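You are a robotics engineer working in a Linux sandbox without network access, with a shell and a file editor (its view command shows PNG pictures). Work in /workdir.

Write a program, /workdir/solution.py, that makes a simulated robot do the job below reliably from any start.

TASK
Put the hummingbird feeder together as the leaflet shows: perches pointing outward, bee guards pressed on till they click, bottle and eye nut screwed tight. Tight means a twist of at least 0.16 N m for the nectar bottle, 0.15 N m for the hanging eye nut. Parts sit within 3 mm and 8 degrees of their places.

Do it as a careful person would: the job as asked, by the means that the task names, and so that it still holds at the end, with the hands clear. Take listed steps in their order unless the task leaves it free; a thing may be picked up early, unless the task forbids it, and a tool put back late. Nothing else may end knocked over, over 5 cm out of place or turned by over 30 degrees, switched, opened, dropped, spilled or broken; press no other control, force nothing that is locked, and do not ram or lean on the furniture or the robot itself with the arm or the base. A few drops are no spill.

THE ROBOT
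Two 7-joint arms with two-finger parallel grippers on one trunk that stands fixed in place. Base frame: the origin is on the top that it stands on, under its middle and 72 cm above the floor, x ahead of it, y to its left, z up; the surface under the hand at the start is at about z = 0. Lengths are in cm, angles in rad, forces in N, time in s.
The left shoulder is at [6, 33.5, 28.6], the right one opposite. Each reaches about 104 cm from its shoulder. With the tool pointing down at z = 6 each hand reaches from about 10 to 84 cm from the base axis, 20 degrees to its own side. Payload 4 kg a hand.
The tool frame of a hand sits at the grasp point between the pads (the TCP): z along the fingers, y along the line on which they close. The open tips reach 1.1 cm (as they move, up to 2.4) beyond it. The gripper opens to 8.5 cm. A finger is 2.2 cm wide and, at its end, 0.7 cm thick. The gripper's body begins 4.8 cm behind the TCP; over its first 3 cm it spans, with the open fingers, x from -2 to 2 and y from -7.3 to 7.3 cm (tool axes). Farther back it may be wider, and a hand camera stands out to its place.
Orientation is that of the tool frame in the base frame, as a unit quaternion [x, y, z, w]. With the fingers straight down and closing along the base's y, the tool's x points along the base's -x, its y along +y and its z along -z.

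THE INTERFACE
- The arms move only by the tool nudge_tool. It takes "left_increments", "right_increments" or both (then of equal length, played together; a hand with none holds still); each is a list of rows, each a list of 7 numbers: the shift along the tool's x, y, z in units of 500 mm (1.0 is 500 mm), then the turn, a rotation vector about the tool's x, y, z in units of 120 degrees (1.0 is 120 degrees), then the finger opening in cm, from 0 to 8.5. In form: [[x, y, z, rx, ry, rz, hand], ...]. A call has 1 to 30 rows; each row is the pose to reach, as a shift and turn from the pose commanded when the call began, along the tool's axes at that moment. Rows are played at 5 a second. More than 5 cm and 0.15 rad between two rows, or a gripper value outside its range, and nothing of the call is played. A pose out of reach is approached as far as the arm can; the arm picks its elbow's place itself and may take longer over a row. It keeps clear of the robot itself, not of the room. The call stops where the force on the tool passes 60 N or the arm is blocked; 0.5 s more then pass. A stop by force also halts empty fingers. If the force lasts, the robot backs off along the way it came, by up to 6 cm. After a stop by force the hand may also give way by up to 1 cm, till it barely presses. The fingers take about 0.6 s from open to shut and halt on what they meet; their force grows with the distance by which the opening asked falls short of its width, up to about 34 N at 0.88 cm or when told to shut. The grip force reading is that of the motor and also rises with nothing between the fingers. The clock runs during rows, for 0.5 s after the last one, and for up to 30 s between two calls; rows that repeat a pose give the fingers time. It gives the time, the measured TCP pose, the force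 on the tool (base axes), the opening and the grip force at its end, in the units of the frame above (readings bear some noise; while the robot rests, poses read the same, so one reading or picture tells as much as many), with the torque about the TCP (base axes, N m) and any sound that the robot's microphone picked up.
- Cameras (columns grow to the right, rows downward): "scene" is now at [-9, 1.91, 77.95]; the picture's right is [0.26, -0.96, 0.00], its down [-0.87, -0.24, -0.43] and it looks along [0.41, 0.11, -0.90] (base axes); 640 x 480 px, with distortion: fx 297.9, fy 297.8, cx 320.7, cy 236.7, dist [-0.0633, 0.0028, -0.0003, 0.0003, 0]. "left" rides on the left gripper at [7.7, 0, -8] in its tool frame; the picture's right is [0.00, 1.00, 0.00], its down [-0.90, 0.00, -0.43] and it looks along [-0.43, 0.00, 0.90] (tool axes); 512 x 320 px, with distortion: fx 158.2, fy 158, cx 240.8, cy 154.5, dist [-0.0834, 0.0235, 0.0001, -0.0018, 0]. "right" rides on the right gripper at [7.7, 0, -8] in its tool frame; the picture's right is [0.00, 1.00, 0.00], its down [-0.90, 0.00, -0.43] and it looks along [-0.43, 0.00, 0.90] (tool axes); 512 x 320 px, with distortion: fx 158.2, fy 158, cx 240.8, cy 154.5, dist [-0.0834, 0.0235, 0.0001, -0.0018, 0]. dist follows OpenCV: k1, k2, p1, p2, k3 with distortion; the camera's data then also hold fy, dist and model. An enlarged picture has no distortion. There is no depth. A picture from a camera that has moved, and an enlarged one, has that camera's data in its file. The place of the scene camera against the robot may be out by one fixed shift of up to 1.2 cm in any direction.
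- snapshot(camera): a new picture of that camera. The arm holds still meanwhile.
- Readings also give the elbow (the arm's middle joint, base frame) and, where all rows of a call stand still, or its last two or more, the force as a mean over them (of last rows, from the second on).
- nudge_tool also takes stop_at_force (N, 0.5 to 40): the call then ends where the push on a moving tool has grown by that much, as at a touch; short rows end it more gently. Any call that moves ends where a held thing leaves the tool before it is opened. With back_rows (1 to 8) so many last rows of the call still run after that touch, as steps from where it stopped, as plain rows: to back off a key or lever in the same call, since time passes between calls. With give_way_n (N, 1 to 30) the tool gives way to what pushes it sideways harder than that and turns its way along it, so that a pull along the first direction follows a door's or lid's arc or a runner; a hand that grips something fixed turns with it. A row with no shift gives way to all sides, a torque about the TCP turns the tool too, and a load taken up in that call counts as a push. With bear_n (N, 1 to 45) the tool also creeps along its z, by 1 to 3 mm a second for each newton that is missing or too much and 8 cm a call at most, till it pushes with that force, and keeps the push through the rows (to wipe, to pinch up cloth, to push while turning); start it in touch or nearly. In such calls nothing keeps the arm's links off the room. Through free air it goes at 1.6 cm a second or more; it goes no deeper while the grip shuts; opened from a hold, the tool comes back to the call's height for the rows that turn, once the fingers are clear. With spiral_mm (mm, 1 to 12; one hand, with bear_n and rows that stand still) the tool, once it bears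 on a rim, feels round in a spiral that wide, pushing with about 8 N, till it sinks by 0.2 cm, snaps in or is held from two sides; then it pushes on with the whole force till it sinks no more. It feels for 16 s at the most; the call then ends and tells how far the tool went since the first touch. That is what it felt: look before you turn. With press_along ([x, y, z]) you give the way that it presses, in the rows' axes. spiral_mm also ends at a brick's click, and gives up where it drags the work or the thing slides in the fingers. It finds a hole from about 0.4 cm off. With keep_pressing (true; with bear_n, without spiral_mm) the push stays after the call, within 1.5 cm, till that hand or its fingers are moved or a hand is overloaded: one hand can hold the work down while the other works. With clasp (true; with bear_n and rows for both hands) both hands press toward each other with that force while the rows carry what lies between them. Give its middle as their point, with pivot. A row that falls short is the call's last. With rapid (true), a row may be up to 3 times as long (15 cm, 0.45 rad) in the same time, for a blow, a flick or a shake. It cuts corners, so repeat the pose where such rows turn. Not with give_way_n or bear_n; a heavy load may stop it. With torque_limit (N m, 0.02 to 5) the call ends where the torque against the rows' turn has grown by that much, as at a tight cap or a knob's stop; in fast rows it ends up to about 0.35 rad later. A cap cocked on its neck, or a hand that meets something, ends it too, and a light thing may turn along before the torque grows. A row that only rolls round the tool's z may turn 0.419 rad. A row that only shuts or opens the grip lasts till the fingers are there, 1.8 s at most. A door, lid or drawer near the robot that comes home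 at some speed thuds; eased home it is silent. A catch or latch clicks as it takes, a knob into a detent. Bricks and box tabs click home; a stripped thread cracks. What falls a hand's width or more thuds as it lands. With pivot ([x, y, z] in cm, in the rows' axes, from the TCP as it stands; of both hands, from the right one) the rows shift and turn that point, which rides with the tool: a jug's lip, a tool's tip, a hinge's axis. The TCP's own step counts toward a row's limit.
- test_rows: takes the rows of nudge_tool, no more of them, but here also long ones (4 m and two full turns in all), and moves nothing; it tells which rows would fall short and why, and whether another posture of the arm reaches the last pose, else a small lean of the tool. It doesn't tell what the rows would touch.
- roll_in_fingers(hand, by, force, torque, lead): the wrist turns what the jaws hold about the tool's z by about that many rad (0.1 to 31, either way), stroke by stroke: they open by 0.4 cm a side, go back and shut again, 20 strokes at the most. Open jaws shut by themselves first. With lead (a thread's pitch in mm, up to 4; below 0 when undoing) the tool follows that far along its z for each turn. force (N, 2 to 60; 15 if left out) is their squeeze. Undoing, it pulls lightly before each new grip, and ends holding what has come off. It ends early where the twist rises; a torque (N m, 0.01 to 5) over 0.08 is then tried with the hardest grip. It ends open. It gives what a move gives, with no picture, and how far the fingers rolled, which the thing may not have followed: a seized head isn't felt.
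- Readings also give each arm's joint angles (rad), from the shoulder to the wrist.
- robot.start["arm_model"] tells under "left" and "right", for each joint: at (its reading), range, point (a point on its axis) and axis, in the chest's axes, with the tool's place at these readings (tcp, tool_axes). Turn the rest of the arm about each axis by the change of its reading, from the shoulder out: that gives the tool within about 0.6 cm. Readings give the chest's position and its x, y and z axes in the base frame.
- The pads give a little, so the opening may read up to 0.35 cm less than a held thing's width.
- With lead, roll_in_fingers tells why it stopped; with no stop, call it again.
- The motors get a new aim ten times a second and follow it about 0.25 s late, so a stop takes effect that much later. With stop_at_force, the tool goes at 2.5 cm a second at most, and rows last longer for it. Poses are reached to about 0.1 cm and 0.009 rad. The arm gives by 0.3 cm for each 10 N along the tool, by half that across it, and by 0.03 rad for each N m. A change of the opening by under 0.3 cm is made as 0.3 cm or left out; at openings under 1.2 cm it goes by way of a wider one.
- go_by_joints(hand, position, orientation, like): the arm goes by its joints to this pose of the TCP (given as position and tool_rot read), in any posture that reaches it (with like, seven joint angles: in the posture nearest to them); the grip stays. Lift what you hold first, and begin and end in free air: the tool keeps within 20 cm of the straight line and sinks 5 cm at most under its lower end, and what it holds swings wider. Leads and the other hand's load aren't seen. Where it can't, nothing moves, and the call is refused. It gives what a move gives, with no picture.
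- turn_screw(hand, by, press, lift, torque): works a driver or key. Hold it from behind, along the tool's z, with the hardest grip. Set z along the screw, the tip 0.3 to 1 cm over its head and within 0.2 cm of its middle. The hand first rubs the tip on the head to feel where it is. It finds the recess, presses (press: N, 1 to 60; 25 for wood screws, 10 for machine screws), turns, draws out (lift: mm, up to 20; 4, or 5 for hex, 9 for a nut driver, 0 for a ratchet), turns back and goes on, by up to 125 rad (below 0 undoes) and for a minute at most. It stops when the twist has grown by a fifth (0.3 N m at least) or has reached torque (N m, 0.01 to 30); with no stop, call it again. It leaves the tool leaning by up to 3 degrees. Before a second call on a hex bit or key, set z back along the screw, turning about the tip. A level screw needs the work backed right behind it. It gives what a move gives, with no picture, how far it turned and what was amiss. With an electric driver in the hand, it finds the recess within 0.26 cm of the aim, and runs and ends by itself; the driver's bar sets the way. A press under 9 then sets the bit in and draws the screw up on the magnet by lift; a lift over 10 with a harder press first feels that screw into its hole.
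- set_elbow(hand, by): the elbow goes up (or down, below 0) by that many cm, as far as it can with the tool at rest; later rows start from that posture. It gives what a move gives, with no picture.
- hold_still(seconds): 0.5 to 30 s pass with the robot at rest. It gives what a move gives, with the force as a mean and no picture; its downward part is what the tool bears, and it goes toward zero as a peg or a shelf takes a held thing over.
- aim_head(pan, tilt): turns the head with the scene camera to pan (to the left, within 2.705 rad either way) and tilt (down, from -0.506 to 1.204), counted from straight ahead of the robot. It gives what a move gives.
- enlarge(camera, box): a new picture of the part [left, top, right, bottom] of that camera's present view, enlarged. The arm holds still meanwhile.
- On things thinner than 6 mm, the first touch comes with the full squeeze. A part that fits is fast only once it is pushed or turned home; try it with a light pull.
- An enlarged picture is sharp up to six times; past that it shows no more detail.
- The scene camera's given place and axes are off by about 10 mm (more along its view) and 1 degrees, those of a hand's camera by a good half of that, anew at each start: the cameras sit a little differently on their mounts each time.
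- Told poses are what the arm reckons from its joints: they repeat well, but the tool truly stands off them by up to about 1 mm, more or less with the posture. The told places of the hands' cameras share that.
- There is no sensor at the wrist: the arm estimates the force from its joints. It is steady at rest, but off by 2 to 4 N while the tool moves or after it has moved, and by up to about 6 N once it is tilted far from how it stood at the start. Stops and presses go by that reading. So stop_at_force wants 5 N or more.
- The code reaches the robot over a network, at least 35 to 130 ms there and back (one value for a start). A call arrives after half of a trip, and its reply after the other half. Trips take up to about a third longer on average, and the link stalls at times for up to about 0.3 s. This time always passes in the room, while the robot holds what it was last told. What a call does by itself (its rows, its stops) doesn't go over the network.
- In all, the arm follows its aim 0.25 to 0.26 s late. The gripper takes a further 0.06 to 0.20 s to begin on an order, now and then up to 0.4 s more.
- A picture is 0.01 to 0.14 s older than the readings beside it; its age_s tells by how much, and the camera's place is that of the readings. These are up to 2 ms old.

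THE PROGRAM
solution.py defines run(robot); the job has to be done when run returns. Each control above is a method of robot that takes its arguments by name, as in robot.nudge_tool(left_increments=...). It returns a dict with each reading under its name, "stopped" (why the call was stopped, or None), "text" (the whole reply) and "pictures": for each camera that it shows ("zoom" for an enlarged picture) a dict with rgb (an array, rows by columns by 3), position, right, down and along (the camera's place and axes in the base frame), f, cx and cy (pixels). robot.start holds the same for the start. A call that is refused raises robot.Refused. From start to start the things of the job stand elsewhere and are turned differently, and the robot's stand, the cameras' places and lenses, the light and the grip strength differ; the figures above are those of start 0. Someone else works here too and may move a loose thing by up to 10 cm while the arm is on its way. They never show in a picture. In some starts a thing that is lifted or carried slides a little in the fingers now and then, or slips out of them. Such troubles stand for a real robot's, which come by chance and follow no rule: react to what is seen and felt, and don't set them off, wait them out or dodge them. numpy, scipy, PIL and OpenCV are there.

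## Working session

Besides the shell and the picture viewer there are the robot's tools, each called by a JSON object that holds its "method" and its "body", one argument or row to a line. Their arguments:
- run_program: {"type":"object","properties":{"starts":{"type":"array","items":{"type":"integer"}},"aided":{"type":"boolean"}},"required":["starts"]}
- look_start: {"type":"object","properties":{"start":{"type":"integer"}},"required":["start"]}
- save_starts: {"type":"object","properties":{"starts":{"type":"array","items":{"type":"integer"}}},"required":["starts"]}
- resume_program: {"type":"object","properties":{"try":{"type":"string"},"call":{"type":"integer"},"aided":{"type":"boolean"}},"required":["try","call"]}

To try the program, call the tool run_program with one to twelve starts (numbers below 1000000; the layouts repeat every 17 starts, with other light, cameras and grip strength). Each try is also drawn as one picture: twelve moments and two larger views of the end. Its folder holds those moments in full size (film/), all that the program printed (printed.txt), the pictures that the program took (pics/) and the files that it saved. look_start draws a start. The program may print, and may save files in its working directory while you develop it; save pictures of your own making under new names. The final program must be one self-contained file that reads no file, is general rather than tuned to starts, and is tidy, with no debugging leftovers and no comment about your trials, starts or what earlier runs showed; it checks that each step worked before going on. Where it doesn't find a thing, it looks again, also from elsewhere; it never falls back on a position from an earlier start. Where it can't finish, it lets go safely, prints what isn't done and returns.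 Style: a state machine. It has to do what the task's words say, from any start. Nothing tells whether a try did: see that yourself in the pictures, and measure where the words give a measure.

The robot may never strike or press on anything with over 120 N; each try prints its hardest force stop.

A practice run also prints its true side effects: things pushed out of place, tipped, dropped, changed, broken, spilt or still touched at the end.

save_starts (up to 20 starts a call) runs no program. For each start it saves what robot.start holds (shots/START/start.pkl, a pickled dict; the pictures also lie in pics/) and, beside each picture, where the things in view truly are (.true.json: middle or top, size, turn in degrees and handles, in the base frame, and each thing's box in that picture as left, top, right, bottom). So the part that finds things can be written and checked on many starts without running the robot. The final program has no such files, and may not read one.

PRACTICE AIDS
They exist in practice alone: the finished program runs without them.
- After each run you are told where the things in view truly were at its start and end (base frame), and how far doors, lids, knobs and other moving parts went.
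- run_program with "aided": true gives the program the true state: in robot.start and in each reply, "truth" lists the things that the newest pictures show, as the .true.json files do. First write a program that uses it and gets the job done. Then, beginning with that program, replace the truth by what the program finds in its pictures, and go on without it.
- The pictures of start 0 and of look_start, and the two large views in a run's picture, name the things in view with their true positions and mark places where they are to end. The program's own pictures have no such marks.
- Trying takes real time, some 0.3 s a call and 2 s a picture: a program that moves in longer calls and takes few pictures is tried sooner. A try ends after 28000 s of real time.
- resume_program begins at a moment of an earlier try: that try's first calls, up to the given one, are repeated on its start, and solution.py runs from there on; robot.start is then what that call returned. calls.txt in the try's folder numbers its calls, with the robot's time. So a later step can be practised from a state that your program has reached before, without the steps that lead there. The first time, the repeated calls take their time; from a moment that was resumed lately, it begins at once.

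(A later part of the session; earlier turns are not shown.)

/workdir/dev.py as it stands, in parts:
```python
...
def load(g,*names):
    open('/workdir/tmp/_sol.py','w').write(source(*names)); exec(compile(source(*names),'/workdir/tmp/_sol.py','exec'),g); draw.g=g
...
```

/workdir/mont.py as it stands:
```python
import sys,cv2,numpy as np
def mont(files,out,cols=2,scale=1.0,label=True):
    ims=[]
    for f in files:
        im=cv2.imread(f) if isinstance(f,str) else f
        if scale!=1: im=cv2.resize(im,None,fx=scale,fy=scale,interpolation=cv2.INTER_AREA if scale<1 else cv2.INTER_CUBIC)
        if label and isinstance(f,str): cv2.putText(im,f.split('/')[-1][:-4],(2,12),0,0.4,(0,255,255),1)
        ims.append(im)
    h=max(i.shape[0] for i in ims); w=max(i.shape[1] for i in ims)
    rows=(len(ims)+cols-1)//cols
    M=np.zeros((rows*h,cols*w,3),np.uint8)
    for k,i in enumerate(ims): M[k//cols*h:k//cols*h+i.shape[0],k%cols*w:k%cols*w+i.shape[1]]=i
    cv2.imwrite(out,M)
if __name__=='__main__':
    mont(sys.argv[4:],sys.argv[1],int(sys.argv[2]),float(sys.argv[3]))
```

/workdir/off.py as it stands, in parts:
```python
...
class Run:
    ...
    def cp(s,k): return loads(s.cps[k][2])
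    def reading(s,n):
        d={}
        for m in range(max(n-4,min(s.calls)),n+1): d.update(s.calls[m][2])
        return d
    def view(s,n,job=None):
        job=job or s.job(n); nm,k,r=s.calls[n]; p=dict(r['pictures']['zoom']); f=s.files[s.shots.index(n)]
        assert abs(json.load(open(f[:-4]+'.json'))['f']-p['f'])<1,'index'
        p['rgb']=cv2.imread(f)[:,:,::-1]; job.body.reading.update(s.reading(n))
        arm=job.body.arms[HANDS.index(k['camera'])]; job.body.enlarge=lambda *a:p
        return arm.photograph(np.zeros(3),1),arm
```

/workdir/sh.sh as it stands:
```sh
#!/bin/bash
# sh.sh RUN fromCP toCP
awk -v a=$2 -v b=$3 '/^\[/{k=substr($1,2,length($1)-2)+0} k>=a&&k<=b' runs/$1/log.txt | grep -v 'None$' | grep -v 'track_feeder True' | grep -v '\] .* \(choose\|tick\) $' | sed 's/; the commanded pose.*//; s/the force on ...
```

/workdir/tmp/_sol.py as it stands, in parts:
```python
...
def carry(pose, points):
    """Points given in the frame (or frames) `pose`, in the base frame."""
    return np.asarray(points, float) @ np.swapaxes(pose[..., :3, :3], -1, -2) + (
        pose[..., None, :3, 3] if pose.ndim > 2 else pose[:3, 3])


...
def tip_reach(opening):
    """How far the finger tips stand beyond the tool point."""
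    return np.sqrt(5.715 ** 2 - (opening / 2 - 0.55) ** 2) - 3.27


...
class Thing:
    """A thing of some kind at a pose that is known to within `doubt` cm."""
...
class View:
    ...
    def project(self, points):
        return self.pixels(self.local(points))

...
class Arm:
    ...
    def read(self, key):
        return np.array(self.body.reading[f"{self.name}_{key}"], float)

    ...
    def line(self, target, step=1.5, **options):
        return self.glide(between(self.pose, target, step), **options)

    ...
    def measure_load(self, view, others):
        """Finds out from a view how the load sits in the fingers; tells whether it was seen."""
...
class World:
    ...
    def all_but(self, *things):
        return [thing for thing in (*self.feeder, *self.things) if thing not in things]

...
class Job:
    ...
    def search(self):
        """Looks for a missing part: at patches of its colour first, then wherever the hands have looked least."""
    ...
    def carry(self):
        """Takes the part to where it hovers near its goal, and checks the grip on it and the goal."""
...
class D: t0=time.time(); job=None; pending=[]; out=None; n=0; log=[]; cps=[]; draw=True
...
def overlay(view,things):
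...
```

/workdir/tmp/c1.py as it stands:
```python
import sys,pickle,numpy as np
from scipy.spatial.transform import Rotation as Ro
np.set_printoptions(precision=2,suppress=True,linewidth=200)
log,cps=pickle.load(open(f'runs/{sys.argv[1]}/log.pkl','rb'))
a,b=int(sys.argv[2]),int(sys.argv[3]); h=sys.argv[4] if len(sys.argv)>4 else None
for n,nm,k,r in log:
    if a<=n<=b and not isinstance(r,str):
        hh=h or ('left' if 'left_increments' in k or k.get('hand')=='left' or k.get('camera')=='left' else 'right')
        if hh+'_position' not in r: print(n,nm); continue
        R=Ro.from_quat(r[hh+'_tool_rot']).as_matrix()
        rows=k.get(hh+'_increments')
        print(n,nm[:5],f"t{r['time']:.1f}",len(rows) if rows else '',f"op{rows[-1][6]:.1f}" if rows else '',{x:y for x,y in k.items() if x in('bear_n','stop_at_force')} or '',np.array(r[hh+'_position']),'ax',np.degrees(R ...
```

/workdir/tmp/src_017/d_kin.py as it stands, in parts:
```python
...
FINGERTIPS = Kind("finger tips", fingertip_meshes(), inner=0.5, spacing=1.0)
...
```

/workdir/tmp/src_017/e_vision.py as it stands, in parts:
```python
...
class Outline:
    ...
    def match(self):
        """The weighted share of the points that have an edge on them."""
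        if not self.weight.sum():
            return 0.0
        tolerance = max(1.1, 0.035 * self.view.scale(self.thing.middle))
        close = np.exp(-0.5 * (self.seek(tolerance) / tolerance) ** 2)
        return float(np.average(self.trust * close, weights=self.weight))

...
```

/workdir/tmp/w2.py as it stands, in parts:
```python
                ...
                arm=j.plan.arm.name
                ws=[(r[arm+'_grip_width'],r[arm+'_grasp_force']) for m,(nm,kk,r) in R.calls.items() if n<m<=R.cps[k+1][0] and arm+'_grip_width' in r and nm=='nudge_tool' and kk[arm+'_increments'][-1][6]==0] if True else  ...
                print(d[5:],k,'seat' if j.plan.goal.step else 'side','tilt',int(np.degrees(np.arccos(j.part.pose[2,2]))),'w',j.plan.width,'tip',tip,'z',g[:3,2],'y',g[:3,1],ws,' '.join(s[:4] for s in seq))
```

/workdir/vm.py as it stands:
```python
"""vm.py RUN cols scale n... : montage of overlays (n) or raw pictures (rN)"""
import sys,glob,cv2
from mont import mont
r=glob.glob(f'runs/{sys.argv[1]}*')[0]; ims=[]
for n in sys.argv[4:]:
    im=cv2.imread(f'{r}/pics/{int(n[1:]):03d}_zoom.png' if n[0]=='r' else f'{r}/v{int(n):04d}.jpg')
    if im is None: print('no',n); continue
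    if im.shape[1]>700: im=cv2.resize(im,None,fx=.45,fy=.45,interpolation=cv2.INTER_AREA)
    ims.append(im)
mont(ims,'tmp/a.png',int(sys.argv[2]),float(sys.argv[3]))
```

```bash
cd /workdir && export OMP_NUM_THREADS=1 && python tmp/c1.py 017_start68 377 385; python tmp/c1.py 017_start88 349 357;  python tmp/c1.py 017_start78 217 221; python tmp/c1.py 017_start79 59 63; ./sh.sh 017_start78 205 222 150; ./sh.sh 017_start88 72 82 150; python vm.py 017_start78 4 0.8 872 880 882 886 890 893 899 905
```

```text
377 nudge t677.7 1 op3.5  [ 33.47 -24.7   16.46] ax [-8.58 -5.02] F [ 2.1  2.7 -1.3] T [-0.49  0.21 -0.03] w 3.48 
378 go_by t680.3    [ 33.21 -24.86   7.65] ax [0.1  0.05] F [ 2.2  1.  -0.2] T [-0.26  0.24 -0.11] w 3.48 
379 hold_ t681.4    [ 33.23 -24.85   7.67] ax [0.16 0.2 ] F [ 2.2  1.  -0.2] T [-0.26  0.23 -0.11] w 3.48 
380 enlarge
381 nudge t682.6 2 op3.5  [ 33.31 -24.93   5.09] ax [-0.24  0.52] F [1.9 1.1 0.2] T [-0.23  0.31 -0.08] w 3.48 
382 nudge t684.9 9 op3.5 {'stop_at_force': 9} [ 33.36 -24.81   2.71] ax [-0.03  0.62] F [2.4 1.9 0.7] T [-0.43  0.3  -0.01] w 3.48 
383 nudge t686.1 1 op0.0  [ 33.35 -24.81   2.7 ] ax [-0.03  0.62] F [2.4 1.8 0.7] T [-0.41  0.3  -0.01] w 0.0 
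384 nudge t687.3 1 op3.5  [ 33.35 -24.81   2.7 ] ax [-0.03  0.62] F [2.4 1.8 0.7] T [-0.41  0.3  -0.01] w 3.48 
385 nudge t688.6 4 op3.5  [ 33.32 -24.91   7.66] ax [-0.03  0.62] F [ 1.8  1.8 -1.9] T [-0.46  0.16 -0.19] w 3.48 
349 nudge t690.3 1 op3.5  [ 51.61 -16.13  16.55] ax [ -0.09 -10.09] F [ 0.7 -1.8 -2. ] T [0.39 0.16 0.03] w 3.49 
350 go_by t692.4    [ 51.67 -16.18   7.61] ax [ 0.14 -0.33] F [ 0.3 -2.   0.3] T [ 0.4   0.04 -0.02] w 3.49 
351 hold_ t693.5    [ 51.67 -16.15   7.62] ax [ 0.14 -0.33] F [ 0.5 -2.   0.2] T [ 0.4   0.06 -0.02] w 3.49 
352 enlarge
353 nudge t694.8 2 op3.5  [ 51.62 -16.     5.15] ax [ 0.07 -0.25] F [-0.5 -0.8 -1.3] T [ 0.27 -0.01 -0.01] w 3.49 
354 nudge t697.2 9 op3.5 {'stop_at_force': 9} [ 51.57 -15.99   2.58] ax [ 0.28 -0.67] F [-0.6 -3.1 -0.9] T [0.59 0.01 0.12] w 3.49 
355 nudge t698.5 1 op0.0  [ 51.57 -16.     2.59] ax [ 0.28 -0.67] F [-0.6 -3.1 -0.8] T [0.59 0.02 0.12] w 0.0 
356 nudge t699.7 1 op3.5  [ 51.57 -16.     2.59] ax [ 0.28 -0.67] F [-0.5 -2.9 -0.7] T [0.56 0.04 0.11] w 3.49 
357 nudge t701.1 4 op3.5  [ 51.55 -15.96   7.69] ax [ 0.28 -0.67] F [ 1.4 -2.5  0.3] T [0.44 0.2  0.14] w 3.49 
217 nudge t421.1 2 op5.4  [ 13.73 -41.5    4.51] ax [-35.96 -12.67] F [0.9 1.2 3. ] T [-0.11  0.29  0.06] w 5.4 
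218 nudge t423.6 9 op5.4 {'stop_at_force': 9} [ 11.97 -42.08   2.76] ax [-35.83 -12.41] F [-0.4  1.3  2.7] T [-0.03 -0.01  0.39] w 5.4 
219 nudge t424.8 1 op0.0  [ 11.99 -42.2    3.1 ] ax [-35.77 -12.72] F [-0.1  1.   5.4] T [-0.07  0.22  0.32] w 2.32 
220 nudge t425.8 1 op5.4  [ 12.02 -42.11   2.72] ax [-35.77 -12.72] F [-0.7  1.   1.3] T [0.01 0.21 0.22] w 5.44 
221 nudge t427.3 4 op5.4  [ 15.22 -40.94   6.45] ax [-36.03 -12.31] F [-0.7  0.8  1.5] T [-0.09  0.15  0.23] w 5.44 
59 hold_ t172.8    [ 46.87 -26.7   67.17] ax [38.33  5.68] F [-0.1 -3.4 -1.5] T [ 0.39 -0.26  0.46] w 8.51 
60 enlarge
61 nudge t174.1 2 op6.4  [51.73 13.4   5.12] ax [-0.25 -0.07] F [ 1.4 -0.3  1. ] T [0.   0.22 0.2 ] w 6.4 
62 nudge t176.9 9 op6.4 {'stop_at_force': 9} [51.77 13.34  3.13] ax [-0.58 -0.39] F [ 1.1 -1.1 -0.6] T [0.23 0.24 0.28] w 6.44 stopped in row 9 (left hand): 
63 nudge t178.1 3 op6.4  [51.65 13.33  7.58] ax [ 0.23 -0.41] F [ 1.2 -0.3 -0.9] T [-0.05  0.33  0.29] w 6.4 
[205] #794 t=1540 cpu=322 screw 
     807 stroke 3.97/3.97 turned 4.0 z 2.72 tcp [ 27.99 -25.52  15.62] q7 1.32 idle 0.00 w 5.5 False
     813 stroke 3.14/3.14 turned 7.1 z 2.57 tcp [ 28.01 -25.33  15.44] q7 1.64 idle 0.04 w 5.5 False
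     819 stroke 3.13/3.14 turned 10.2 z 2.42 tcp [ 28.08 -25.41  15.36] q7 1.63 idle 0.19 w 5.5 False
     825 stroke 3.15/3.15 turned 13.4 z 2.27 tcp [ 28.04 -25.32  15.23] q7 1.62 idle 0.00 w 5.5 False
     831 stroke 3.14/3.15 turned 16.5 z 2.12 tcp [ 28.09 -25.31  15.02] q7 1.60 idle 0.20 w 5.5 False
   838 nudge_tool stopped in row 6 (left hand): the torque grew by the amount asked
     842 twist 0.19
   843 nudge_tool stopped in row 6 (left hand): the torque grew by the amount asked
     847 twist 0.39
     848 stroke 2.68/3.15 turned 19.2 z 2.01 tcp [ 28.   -26.18  14.88] q7 1.18 idle 0.01 w 5.5 True
   852 track_feeder False [0. 0. 0. 0. 0. 0.] s [0.55 0.06]
   853 track_feeder False [0. 0. 0. 0. 0. 0.] s [0.54 0.07]
   853 find_feeder True [ -0.18  -0.78  -0.02   0.14  -0.47 -22.86]
[208] #853 t=1666 cpu=332 look ant moat [  9.28 -54.48  -0.05] tilt 0 s 0.54
[209] #860 t=1687 cpu=334 make_plan ant moat [  9.22 -54.5    0.03] tilt 0 s 0.66
   transfer right seat 0  5.91 lean 10>10 w 5.3 open 7.1 7.1 to [ 27.83 -26.13  15.19] tilt 0
[210] #860 t=1687 cpu=340 pick 
   864 track True [ 0.05  0.03 -0.05 -0.6   0.28  3.36] z -0.05 s 0.61
[211] #868 t=1707 cpu=340 carry 
   871 measure_load True [ 0.04 -0.18  0.12 -0.45 -0.12 -0.24] s 0.53 w 5.2 y -0.21
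[212] #872 t=1714 cpu=344 insert 
   875 measure_load True [-0.   -0.02  0.01  0.13  0.09 -0.24] s 0.51 w 5.2 y -0.22
    local [-0.02  0.02 -0.  ] 0.56 0.00
   877 nudge_tool stopped in row 6 (right hand): force
   878 nudge_tool  {'the right tool went since the first touch': [-0.31, 0.01, -0.03]}
    spiral [-0.02 -0.04  3.1 ] -> [-0.29  0.    3.07]
   881 track_feeder False [0. 0. 0. 0. 0. 0.] s [0.23 0.24]
   884 measure_load True [-0.01 -0.    0.01  0.07 -0.01  0.08] s 0.53 w 5.2 y -0.22
    local [-0.08 -0.64  0.  ] 0.13 0.00
   886 nudge_tool stopped in row 7 (right hand): force
   887 nudge_tool stopped in row 5 (right hand): it sank and bears again, or is held from two sides
    spiral [0.02 0.02 3.06] -> [ 0.03 -0.42  2.36]
   890 track_feeder False [0. 0. 0. 0. 0. 0.] s [0.11 0.1 ]
   893 measure_load True [-0.01  0.    0.   -0.11 -0.03 -0.36] s 0.51 w 5.2 y -0.22
    local [ 0.43 -0.3  -0.  ] 0.22 0.00
   895 nudge_tool stopped in row 8 (right hand): force
   896 nudge_tool stopped in row 5 (right hand): it sank and bears again, or is held from two sides
    spiral [-0.01  0.02  2.95] -> [-0.04 -0.49  1.7 ]
   899 track_feeder False [0. 0. 0. 0. 0. 0.] s [0.12 0.1 ]
TROUBLE the ant moat does not go onto its seat
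[213] #899 t=1789 cpu=354 recover 
[214] #899 t=1789 cpu=354 replan 
[215] #899 t=1789 cpu=355 carry 
   902 measure_load True [-0.02  0.    0.01  0.09 -0.22 -0.05] s 0.56 w 5.2 y -0.22
[216] #902 t=1797 cpu=356 set_down 
   903 nudge_tool stopped in row 9 (right hand): the held thing left the tool
[218] #905 t=1803 cpu=356 recheck 
   911 track_feeder False [0. 0. 0. 0. 0. 0.] s [0.17 0.11]
   912 track_feeder False [0. 0. 0. 0. 0. 0.] s [0.22 0.12]
   912 find_feeder True [ 2.36  1.84  0.01  0.33 -0.23  0.29]
   913 seated False [-0.14  0.43  0.01 -1.7   1.65 -0.  ] s 0.13 seen 0.97
[220] #914 t=1814 cpu=363 look ant moat [37.96  8.95  0.  ] tilt 0 s 0.56
[221] #918 t=1826 cpu=364 make_plan ant moat [39.24  7.66  0.07] tilt 0 s 0.66
   transfer left seat 0  0.49 lean 0>0 w 5.3 open 7.1 7.1 to [ 30.14 -24.46  15.21] tilt 0
[222] #918 t=1826 cpu=364 pick 
   922 track True [-0.13 -0.02 -0.03 -0.13 -0.63  0.29] z 0.01 s 0.66
[72] #273 t=542 cpu=125 replan 
[73] #273 t=542 cpu=125 carry 
  REFUSED go_by_joints it found no way there; nothing moved
   280 measure_load True [-0.05  0.    0.06 -0.34 -0.15 -1.82] s 0.76 w 3.24 y -0.06
[74] #281 t=572 cpu=127 insert 
   284 measure_load True [-0.02 -0.01  0.03  0.01 -0.12 -0.18] s 0.73 w 3.24 y -0.06
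    local [0.01 0.06 0.04] 0.80 0.56
   286 nudge_tool stopped in row 11 (right hand): force
   287 nudge_tool stopped in row 5 (right hand): it sank and bears again, or is held from two sides
    spiral [-0.08  0.09  1.16] -> [0.07 0.17 0.55]
   290 track_feeder False [0. 0. 0. 0. 0. 0.] s [0.34 0.12]
   293 measure_load True [ -0.12   0.08  -0.23  -3.61 -15.27  -3.57] s 0.73 w 3.17 y -0.01
TROUBLE the flower has moved in the fingers
[75] #293 t=589 cpu=129 recover 
[76] #293 t=589 cpu=129 replan 
[77] #293 t=589 cpu=130 carry 
   296 measure_load True [-0.    0.01  0.   -0.21 -0.1   0.02] s 0.70 w 3.17 y -0.00
[78] #297 t=594 cpu=131 insert 
   300 measure_load True [ 0.01 -0.   -0.02 -0.2  -0.18 -0.1 ] s 0.70 w 3.17 y -0.00
    local [-0.   -0.03  0.04] 0.78 0.41
   302 nudge_tool stopped in row 12 (right hand): force
   303 nudge_tool  {'the right tool went since the first touch': [-0.27, -0.03, -0.03]}
    spiral [-0.   0.   1.3] -> [-0.2   0.   -0.08]
    release at [-0.31  0.02 -0.07]
[79] #306 t=625 cpu=132 verify 
   309 seated True [-0.03 -0.    0.03 -0.54 -0.29 -0.  ] s 0.86 seen 0.93
[82] #309 t=626 cpu=133 look bee guard [67.12  1.92  0.  ] tilt 0 s 0.64
   312 find_feeder True [ 0.05 -0.04  0.03 -0.05  0.21  0.33]
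no 880
no 882
no 886
no 905[ WARN:0@0.025] global loadsave.cpp:275 findDecoder imread_('runs/017_start78/v0880.jpg'): can't open/read file: check file path/integrity
[ WARN:0@0.025] global loadsave.cpp:275 findDecoder imread_('runs/017_start78/v0882.jpg'): can't open/read file: check file path/integrity
[ WARN:0@0.025] global loadsave.cpp:275 findDecoder imread_('runs/017_start78/v0886.jpg'): can't open/read file: check file path/integrity
[ WARN:0@0.032] global loadsave.cpp:275 findDecoder imread_('runs/017_start78/v0905.jpg'): can't open/read file: check file path/integrity
```

```bash
cd /workdir && export OMP_NUM_THREADS=1 && python tmp/c1.py 017_start78 873 904 | cut -c1-150; python vm.py 017_start78 4 0.9 872 875 881 884 890 893 899 902
```

```text
873 nudge t1718.2 3 op0.0  [ 27.82 -26.45  23.71] ax [-5.94  7.29] F [-0.7  1.   0. ] T [-0.04  0.07  0.06] w 5.2 
874 hold_ t1719.3    [ 27.79 -26.42  23.72] ax [-5.94  7.29] F [-0.7  1.1  0.1] T [-0.05  0.06  0.06] w 5.2 
875 enlarge
876 nudge t1722.4 2 op0.0  [ 27.74 -26.46  21.76] ax [-5.91  7.31] F [0.2 1.8 0.1] T [-0.11 -0.01 -0.04] w 5.2 
877 nudge t1724.2 28 op0.0 {'stop_at_force': 7} [ 27.77 -26.54  21.17] ax [-5.91  7.31] F [0.1 0.1 1.6] T [ 0.09 -0.11 -0.05] w 5.2 stopped in row 6 (
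878 nudge t1741.4 5 op0.0 {'bear_n': 9} [ 27.47 -26.51  21.13] ax [-5.45  7.67] F [ 1.7 -1.6  9. ] T [ 0.15  0.   -0.13] w 5.2 
879 nudge t1742.3 1 op0.0  [ 27.31 -26.43  21.17] ax [-6.16  7.3 ] F [0.3 0.8 0.6] T [-0.01 -0.08 -0.09] w 5.2 
880 nudge t1744.1 6 op0.0  [ 27.29 -26.47  25.31] ax [-6.16  7.3 ] F [ 0.5  0.5 -0.3] T [ 0.14  0.04 -0.04] w 5.2 
881 enlarge
882 nudge t1747.2 2 op0.0  [ 27.8  -26.42  23.71] ax [-5.89  7.14] F [0.4 0.4 1.4] T [-0.07 -0.1   0.17] w 5.2 
883 hold_ t1748.3    [ 27.79 -26.44  23.73] ax [-5.88  7.14] F [0.4 0.4 1.2] T [-0.04 -0.06  0.16] w 5.2 
884 enlarge
885 nudge t1751.0 2 op0.0  [ 27.79 -26.44  21.81] ax [-5.96  7.21] F [0.8 0.1 0.7] T [ 0.13  0.11 -0.16] w 5.2 
886 nudge t1753.1 28 op0.0 {'stop_at_force': 7} [ 27.82 -26.49  21.13] ax [-6.02  7.35] F [ 0.3 -0.5  1.8] T [ 0.1   0.08 -0.01] w 5.2 stopped in row 
887 nudge t1762.8 5 op0.0 {'bear_n': 9} [ 27.79 -26.99  20.43] ax [-5.35  8.53] F [1.2 1.  1.7] T [0.06 0.23 0.04] w 5.2 stopped in row 5 (right hand)
888 nudge t1763.6 1 op0.0  [ 27.79 -26.99  20.44] ax [-5.35  8.53] F [0.8 0.9 1.5] T [0.06 0.24 0.04] w 5.2 
889 nudge t1765.4 6 op0.0  [ 27.83 -26.97  24.6 ] ax [-5.35  8.53] F [ 1.5 -0.3  0. ] T [0.18 0.31 0.07] w 5.2 
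890 enlarge
891 nudge t1767.9 1 op0.0  [ 27.82 -26.54  23.74] ax [-6.33  7.23] F [-0.5  1.   2.1] T [-0.11 -0.03 -0.01] w 5.2 
892 hold_ t1769.0    [ 27.82 -26.56  23.75] ax [-6.32  7.24] F [-0.5  0.9  2.1] T [-0.09 -0.02  0.  ] w 5.2 
893 enlarge
894 nudge t1771.9 2 op0.0  [ 27.75 -26.5   21.83] ax [-5.97  6.62] F [1.1 0.4 0.7] T [-0.05  0.07 -0.04] w 5.2 
895 nudge t1774.1 28 op0.0 {'stop_at_force': 7} [ 27.8  -26.46  21.03] ax [-6.08  6.65] F [ 0.8  0.5 -0.2] T [0.04 0.09 0.07] w 5.2 stopped in row 8 (
896 nudge t1786.0 5 op0.0 {'bear_n': 9} [ 27.65 -27.09  19.76] ax [-3.75  9.02] F [ 0.  -0.8  1.1] T [0.17 0.04 0.04] w 5.2 stopped in row 5 (right ha
897 nudge t1786.8 1 op0.0  [ 27.65 -27.09  19.77] ax [-3.81  8.92] F [ 0.2 -0.4  0.3] T [0.14 0.05 0.06] w 5.2 
898 nudge t1788.7 6 op0.0  [ 27.65 -27.06  23.92] ax [-3.81  8.92] F [ 0.   0.4 -0.8] T [-0.09 -0.2  -0.06] w 5.2 
899 enlarge
900 go_by t1795.7    [37.95  8.73  8.91] ax [-4.54  8.5 ] F [-0.2  0.7  0. ] T [ 0.04 -0.06  0.02] w 5.2 
901 hold_ t1796.8    [37.92  8.73  8.92] ax [-4.4   8.53] F [-0.2  0.6  0.2] T [ 0.02 -0.03  0.07] w 5.2 
902 enlarge
903 nudge t1799.8 10 op0.0 {'stop_at_force': 12} [37.88  8.65  5.07] ax [-4.63  8.14] F [0.2 0.9 1.4] T [ 0.07  0.02 -0.1 ] w 2.12 stopped in row 9 (r
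904 nudge t1801.2 1 op7.1  [37.88  8.64  5.06] ax [-4.63  8.14] F [0.4 1.1 1.8] T [ 0.03  0.05 -0.12] w 7.13 
```

View /workdir/tmp/a.png

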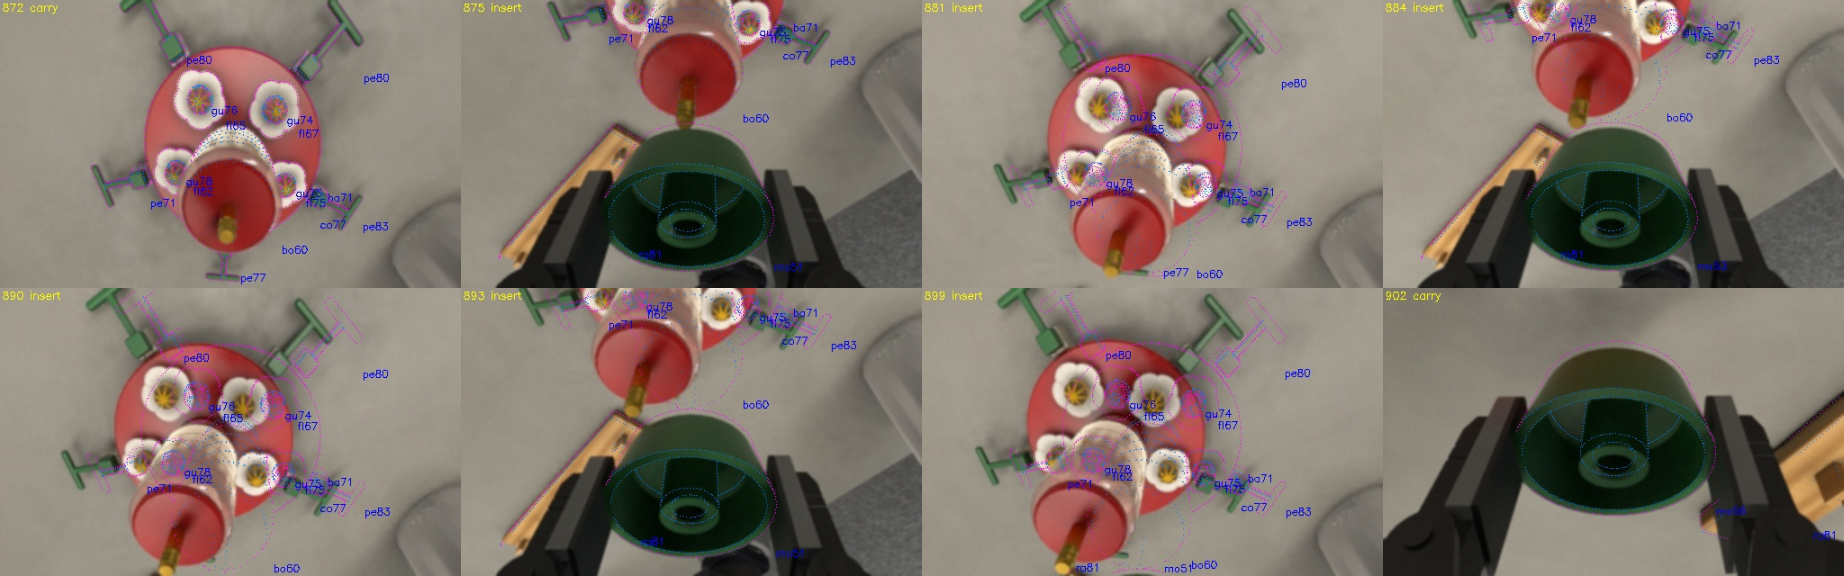

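```bash
cd /workdir && export OMP_NUM_THREADS=1 && sed -n 1,50p src/e_vision.py; cat > tmp/w4.py <<'E'
import re,glob,collections,numpy as np
rows=collections.defaultdict(list)
for d in sorted(glob.glob('runs/01[7-9]_*')):
    kind=None;last=None
    for b in re.split(r'\n(?=\[\d+\] #)',open(d+'/log.txt').read()):
        m=re.search(r'make_plan ([a-z ]+) \[',b)
        if m: kind=m[1]
        if re.match(r'\[\d+\].* insert',b):
            y=re.search(r'measure_load True .* s (\S+) w (\S+) y (\S+)',b)
            sp=re.search(r'spiral (\[.*\]) -> (\[.*\])',b)
            if y: rows[kind].append((d[-2:],float(y[3]),float(y[1]),bool(sp),sp and sp[2],b.count('spiral ')))
for k,r in rows.items():
    y=np.array([x[1] for x in r]); print(k,len(r),'y mean %.3f sd %.3f max %.2f'%(y.mean(),y.std(),abs(y).max()),'spirals',sum(x[3] for x in r),'repeat',sum(x[5]>1 for x in r))
    if k in('ant moat','bottle','cover','eye nut'): print('  ',[x[:3]+((x[4],) if x[3] else ()) for x in r])
    else: print('  ',[(x[0],x[1],x[4]) for x in r if x[3]])
E
python tmp/w4.py
```

```text
# ---------------------------------------------------------------- pictures and model fitting

# How far a fit may take a thing from its expected pose: along x, y and z, and about them.
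FREE = (3.0, 3.0, 3.0, 1.0, 1.0, 1.0)
LOOSE = (1.0, 1.0, 0.3, 0.3, 0.3, 1.0)
SNUG = (0.3, 0.3, 0.04, 0.03, 0.03, 0.2)
HELD = (0.06, 0.2, 0.08, 0.03, 0.1, 0.03)
FLAT = (1.0, 1.0, 0.02, 0.002, 0.002, 1.0)
SLIDING = (0.2, 0.2, 0.02, 0.001, 0.001, 0.003)
FIXED = (0.005, 0.005, 0.005, 0.02, 0.02, 0.02)


class Thing:
    """A thing of some kind at a pose that is known to within `doubt` cm."""

    def __init__(self, kind, pose, doubt=0.1):
        self.kind, self.solid, self.pose, self.doubt = kind, kind.solid, pose, doubt
        self.score, self.seen, self.failures = 0.0, 0.0, 0
        self.expect(FLAT)

    def expect(self, spread, axes=np.eye(3)):
        """Ties the next fit to the present pose, with a spread along and about the given axes."""
        rot = np.kron(np.eye(2), axes)
        self.belief, self.firmness = self.pose, rot @ np.diag(1 / np.square(spread)) @ rot.T
        return self

    @property
    def middle(self):
        return carry(self.pose, self.solid.middle)

    @property
    def cloud(self):
        return carry(self.pose, self.solid.cloud)

    def distance(self, points, limit):
        """How far the points are from its surface; beyond their limit, only a lower bound."""
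        local = carry(inverse(self.pose), points)
        distance = norm(local - np.clip(local, self.solid.low, self.solid.high))
        near, most = distance < limit, np.max(limit)
        distance[near] = np.minimum(self.kind.tree.query(local[near], distance_upper_bound=most)[0], most)
        return distance


def displace(things, motion):
    for thing in things:
        thing.pose = motion @ thing.pose


class Eye:
cover 12 y mean 0.077 sd 0.104 max 0.24 spirals 3 repeat 0
   [('68', 0.17, 0.76), ('70', 0.24, 0.79), ('73', 0.12, 0.78, '[0.15 0.19 0.03]'), ('78', 0.2, 0.77, '[ 0.05 -0.08  0.04]'), ('79', 0.1, 0.78), ('80', 0.01, 0.81), ('81', -0.13, 0.79), ('82', -0.04, 0.79), ('83', 0.15, 0.81, '[-0.06 -0.19 -0.01]'), ('84', 0.06, 0.8), ('86', 0.07, 0.82), ('88', -0.03, 0.81)]
flower 60 y mean 0.014 sd 0.138 max 0.38 spirals 15 repeat 0
   [('68', -0.11, '[-0.23  0.02  0.  ]'), ('70', 0.3, '[-0.31  0.    0.01]'), ('70', 0.18, '[-0.32 -0.13 -0.06]'), ('78', -0.29, '[ 0.04  0.11 -0.07]'), ('78', -0.27, '[-0.25 -0.13 -0.07]'), ('80', -0.01, '[-0.22  0.27 -0.01]'), ('80', -0.01, '[-0.2  -0.03 -0.07]'), ('80', -0.06, '[-0.19  0.23 -0.06]'), ('81', -0.05, '[ 0.39  0.1  -0.09]'), ('82', -0.05, '[-0.44 -0.05  0.02]'), ('83', 0.01, '[0.04 0.29 0.1 ]'), ('83', -0.03, '[ 0.12  0.01 -0.05]'), ('84', 0.0, '[-0.25 -0.08 -0.08]'), ('88', -0.06, '[0.07 0.17 0.55]'), ('88', -0.0, '[-0.2   0.   -0.08]')]
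bee guard 56 y mean 0.026 sd 0.131 max 0.26 spirals 14 repeat 0
   [('70', 0.24, '[ 0.23 -0.07  0.12]'), ('70', 0.26, '[-0.25 -0.08  0.1 ]'), ('73', 0.03, '[ 0.   -0.05  0.01]'), ('73', 0.01, '[-0.04 -0.03  0.04]'), ('73', 0.14, '[ 0.18 -0.07  0.09]'), ('80', 0.01, '[-0.14 -0.3   0.11]'), ('81', -0.12, '[ 0.06 -0.13  0.03]'), ('81', -0.12, '[-0.14 -0.03 -0.01]'), ('84', 0.07, '[ 0.13 -0.03  0.06]'), ('84', 0.07, '[ 0.05  0.   -0.07]'), ('84', 0.06, '[0.35 0.1  0.04]'), ('86', 0.08, '[0.09 0.25 0.1 ]'), ('86', 0.08, '[ 0.32 -0.14  0.21]'), ('88', -0.13, '[-0.18 -0.04  0.07]')]
perch 55 y mean 0.030 sd 0.114 max 0.24 spirals 6 repeat 0
   [('70', -0.14, '[ 0.02 -0.34  0.05]'), ('73', 0.1, '[0.17 0.23 0.1 ]'), ('78', 0.2, '[ 0.12 -0.15  0.03]'), ('79', 0.11, '[-0.2   0.06  0.1 ]'), ('84', 0.1, '[-0.2   0.19  0.37]'), ('88', -0.01, '[-0.1   0.22  0.11]')]
bottle 12 y mean -0.005 sd 0.110 max 0.24 spirals 2 repeat 0
   [('68', -0.15, 0.75), ('70', 0.24, 0.56), ('73', 0.03, 0.43), ('73', 0.08, 0.58, '[-0.38  0.5   0.79]'), ('78', -0.12, 0.6), ('79', 0.11, 0.68), ('80', 0.01, 0.48), ('81', -0.13, 0.72, '[-0.12  0.29  0.93]'), ('83', -0.0, 0.69), ('84', 0.02, 0.61), ('86', -0.12, 0.64), ('88', -0.03, 0.76)]
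ant moat 12 y mean -0.015 sd 0.143 max 0.23 spirals 5 repeat 1
   [('68', -0.13, 0.54, '[-0.05  0.24  3.21]'), ('70', 0.23, 0.54), ('73', 0.03, 0.54), ('78', -0.22, 0.51, '[-0.29  0.    3.07]'), ('78', 0.2, 0.53), ('79', 0.1, 0.58, '[-0.09 -0.01 -0.02]'), ('80', 0.03, 0.54, '[-0.02  0.06  0.04]'), ('81', -0.14, 0.52), ('83', -0.06, 0.56), ('84', 0.09, 0.58), ('86', -0.17, 0.54, '[-0.07  0.11 -0.03]'), ('88', -0.14, 0.57)]
eye nut 11 y mean 0.090 sd 0.114 max 0.27 spirals 0 repeat 0
   [('68', 0.19, 0.87), ('70', 0.27, 0.83), ('73', 0.14, 0.85), ('78', 0.21, 0.79), ('79', 0.11, 0.86), ('80', 0.04, 0.81), ('81', -0.16, 0.86), ('83', 0.04, 0.86), ('84', 0.1, 0.85), ('86', 0.08, 0.85), ('88', -0.03, 0.87)]
```

```bash
cd /workdir && export OMP_NUM_THREADS=1 && grep -n "FINGERTIPS" -B3 -A3 src/[a-e]*.py; grep -n "def hand_screens" -A22 src/d_kin.py; grep refine_eye runs/017_start{78,70}/log.txt; cat > tmp/w5.py <<'E'
exec(open('off.py').read())
from mont import mont
ims=[]
for name in sys.argv[1:]:
    R=Run('017_start'+name); j=R.cp(3)
    for n in R.shots:
        nm,k,r=R.calls[n]
        if n<60 and k['camera']!='scene' and R.reading(n)[k['camera']+'_grip_width']<.3:
            j.body.reading.update(R.reading(n)); D.job=j; v,arm=R.view(n,j)
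            t=Thing(FINGERTIPS,arm.pose); v.screens=[]
            im=overlay(v,[t]); cv2.putText(im,f'{name} {n} {arm.name}',(2,12),0,.4,(0,255,255),1); ims.append(im)
mont(ims,'tmp/a.png',2,1.6)
E
python tmp/w5.py 78 70
```

```text
src/d_kin.py-156-    return [block((1.09, 1.1), (-0.56, 0.56), (-1.3, 2.11)), placed(SIDEWAYS, prism(links, 1.08, 1.09))]
src/d_kin.py-157-
src/d_kin.py-158-
src/d_kin.py:159:FINGERTIPS = Kind("finger tips", fingertip_meshes(), inner=0.5, spacing=1.0)
src/d_kin.py-160-
src/d_kin.py-161-
src/d_kin.py-162-def moved_balls(poses, balls):
141:def hand_screens(opening):
142-    """Solids that stand for the hand where its own camera sees it, in the tool frame."""
143-    y, z = opening / 2, tip_reach(opening)
144-    links = [([(y + 0.75, z - 0.9), (y + 0.3, z - 0.9), (y + 0.3, z - 4.6), (y + 1.45, z - 4.6), (y + 1.4, z - 2.0)], 1.15),
145-             ([(y + 1.4, z - 3.5), (y, z - 3.8), (0.6 * y, -8), (7.4, -8), (y + 3.2, z - 4.7)], 1.2),
146-             ([(y + 1.4, z - 3.9), (y, z - 3.9), (0.6, -7.8), (2.1, -7.8)], 2.0)]
147-    meshes = [block((-1.13, 1.13), (y - 0.03, y + 0.75), (z - 3.8, z + 0.03))]
148-    meshes += [placed(SIDEWAYS, prism(outline, -half, half)) for outline, half in links]
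149-    meshes += [placed(turn(Z * PI), mesh) for mesh in meshes] + [block((-3.2, 3.2), (-2.5, 2.5), (-8, -6.2))]
150-    return [Solid(mesh, spacing=20) for mesh in meshes]
151-
152-
153-def fingertip_meshes():
154-    """The faces of the shut fingers that are turned to their own camera, in the tool frame."""
155-    links = [(-1.18, -1.7), (1.18, -1.7), (1.18, 0.84), (1.03, 1.27), (-1.03, 1.27), (-1.18, 0.84)]
156-    return [block((1.09, 1.1), (-0.56, 0.56), (-1.3, 2.11)), placed(SIDEWAYS, prism(links, 1.08, 1.09))]
157-
158-
159-FINGERTIPS = Kind("finger tips", fingertip_meshes(), inner=0.5, spacing=1.0)
160-
161-
162-def moved_balls(poses, balls):
163-    centres = carry(poses, balls[:, :3])
runs/017_start78/log.txt:   refine_eye [ 0.67 -0.56  0.51  0.75  0.14  0.57] -> [ 0.38 -0.6   0.5   0.65  0.84  0.48]
runs/017_start78/log.txt:   refine_eye [ 0.03  0.21 -0.19 -0.4   0.06 -0.11] -> [ 0.14  0.13 -0.19 -0.58 -0.14 -0.3 ]
runs/017_start70/log.txt:   refine_eye [-0.06  0.08 -0.53  0.16  0.34 -0.2 ] -> [-0.19  0.01 -0.52  0.01  0.61 -0.07]
runs/017_start70/log.txt:   refine_eye [-0.15  0.5   0.05  0.21  0.51 -0.2 ] -> [-0.18  0.61  0.08  0.48  0.56 -0.14]
```

View /workdir/tmp/a.png

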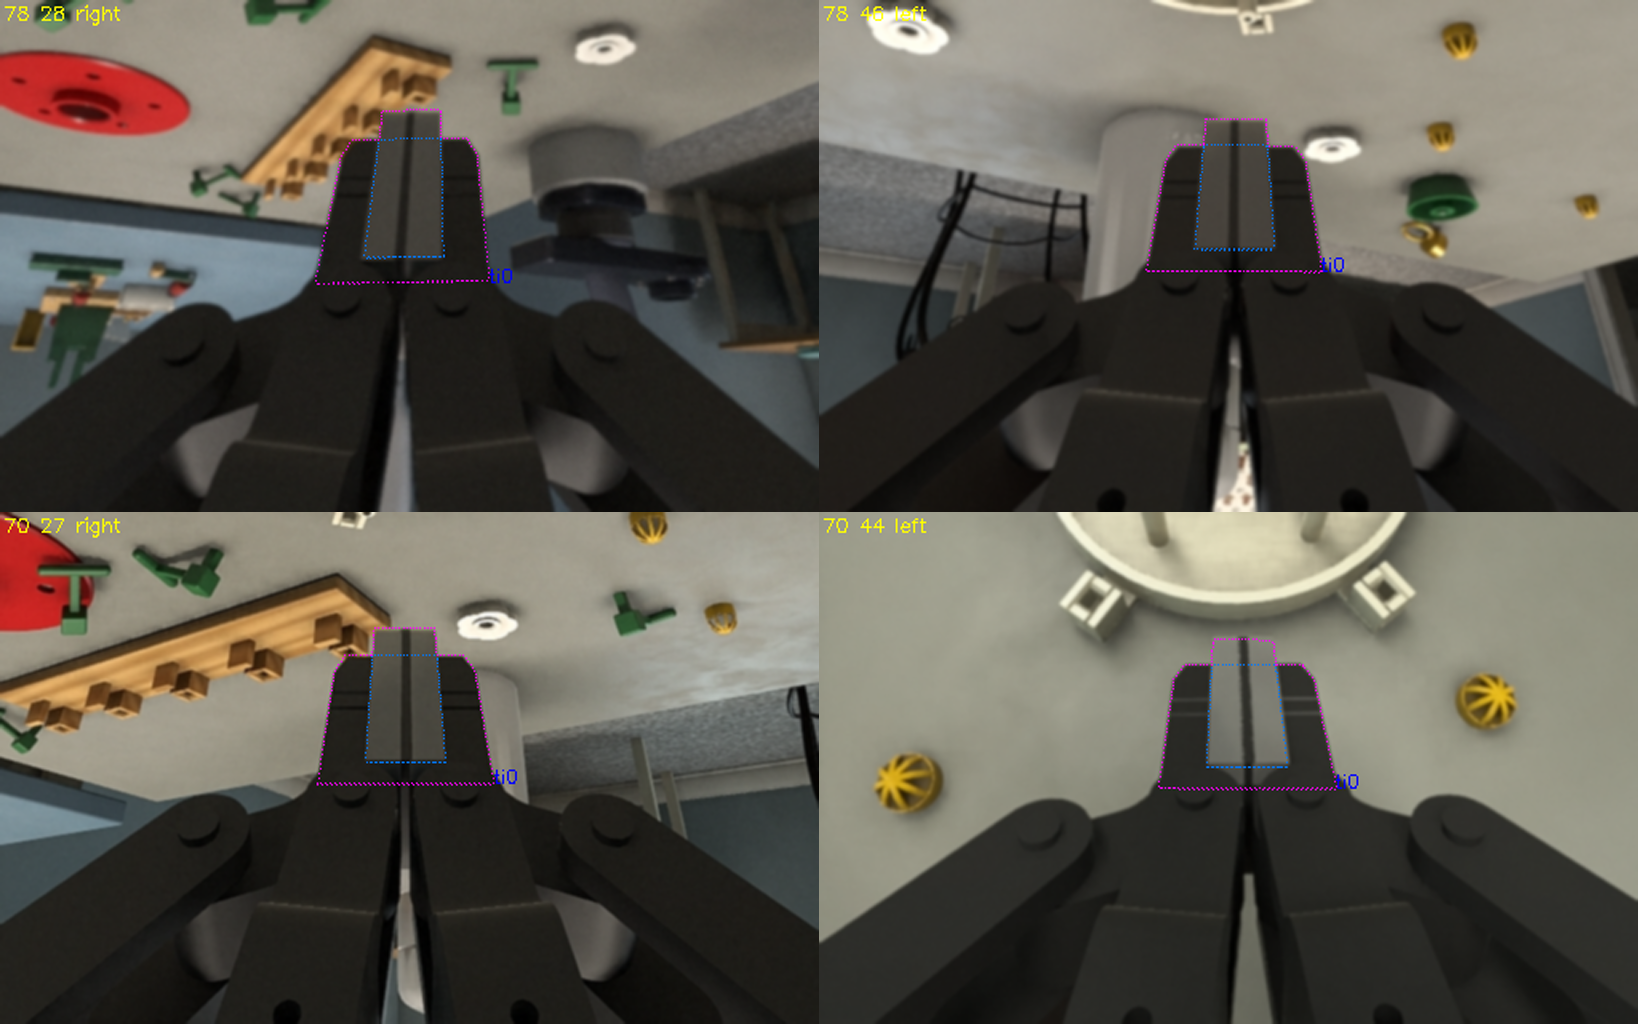

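```bash
cd /workdir && export OMP_NUM_THREADS=1 && cat > tmp/w6.py <<'E'
exec(open('off.py').read())
from mont import mont
ims=[]
for a in sys.argv[1:]:
    name,kind=a.split(':'); R=Run('017_start'+name)
    for k,(n0,nm,b) in enumerate(R.cps):
        if nm=='insert' and R.cp(k).part.kind.name.endswith(kind):
            j=R.cp(k+1); n=min(m for m in R.shots if m>n0); j0=R.cp(k); D.job=j0; j0.body.reading.update(R.reading(n)); v,arm=R.view(n,j0)
            arm.measure_load(v,j0.world.all_but())
            im=overlay(v,[arm.load]); w=float(arm.read('grip_width')); T=arm.pose
            for s in(-1,1):
                for y in (w/2,w/2+.56):
                    a_,b_=v.project(carry(T,[(1.1,s*y,tip_reach(w)-.33),(1.1,s*y,tip_reach(w)-3)])); cv2.line(im,tuple(np.rint(a_).astype(int).tolist()),tuple(np.rint(b_).astype(int).tolist()),(0,255,0),1)
            cv2.putText(im,f'{name} {n} {arm.name} y {carry(arm.hold,arm.load.solid.middle)[1]:.2f}',(2,12),0,.4,(0,255,255),1); ims.append(im); break
mont(ims,'tmp/a.png',2,1.7)
E
python tmp/w6.py 78:moat 70:moat 70:flower 70:guard
```

```text
   0 measure_load True [-0.   -0.02  0.01  0.13  0.09 -0.24] s 0.51 w 5.2 y -0.22
   0 measure_load True [ 0.12 -0.02  0.06  0.38  2.6   0.21] s 0.54 w 5.33 y 0.23
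   0 measure_load True [-0.01  0.    0.01 -0.62 -0.18  0.34] s 0.68 w 3.31 y 0.26
   0 measure_load True [-0.01 -0.02  0.    0.63 -0.75 -0.2 ] s 0.75 w 1.69 y 0.24
```

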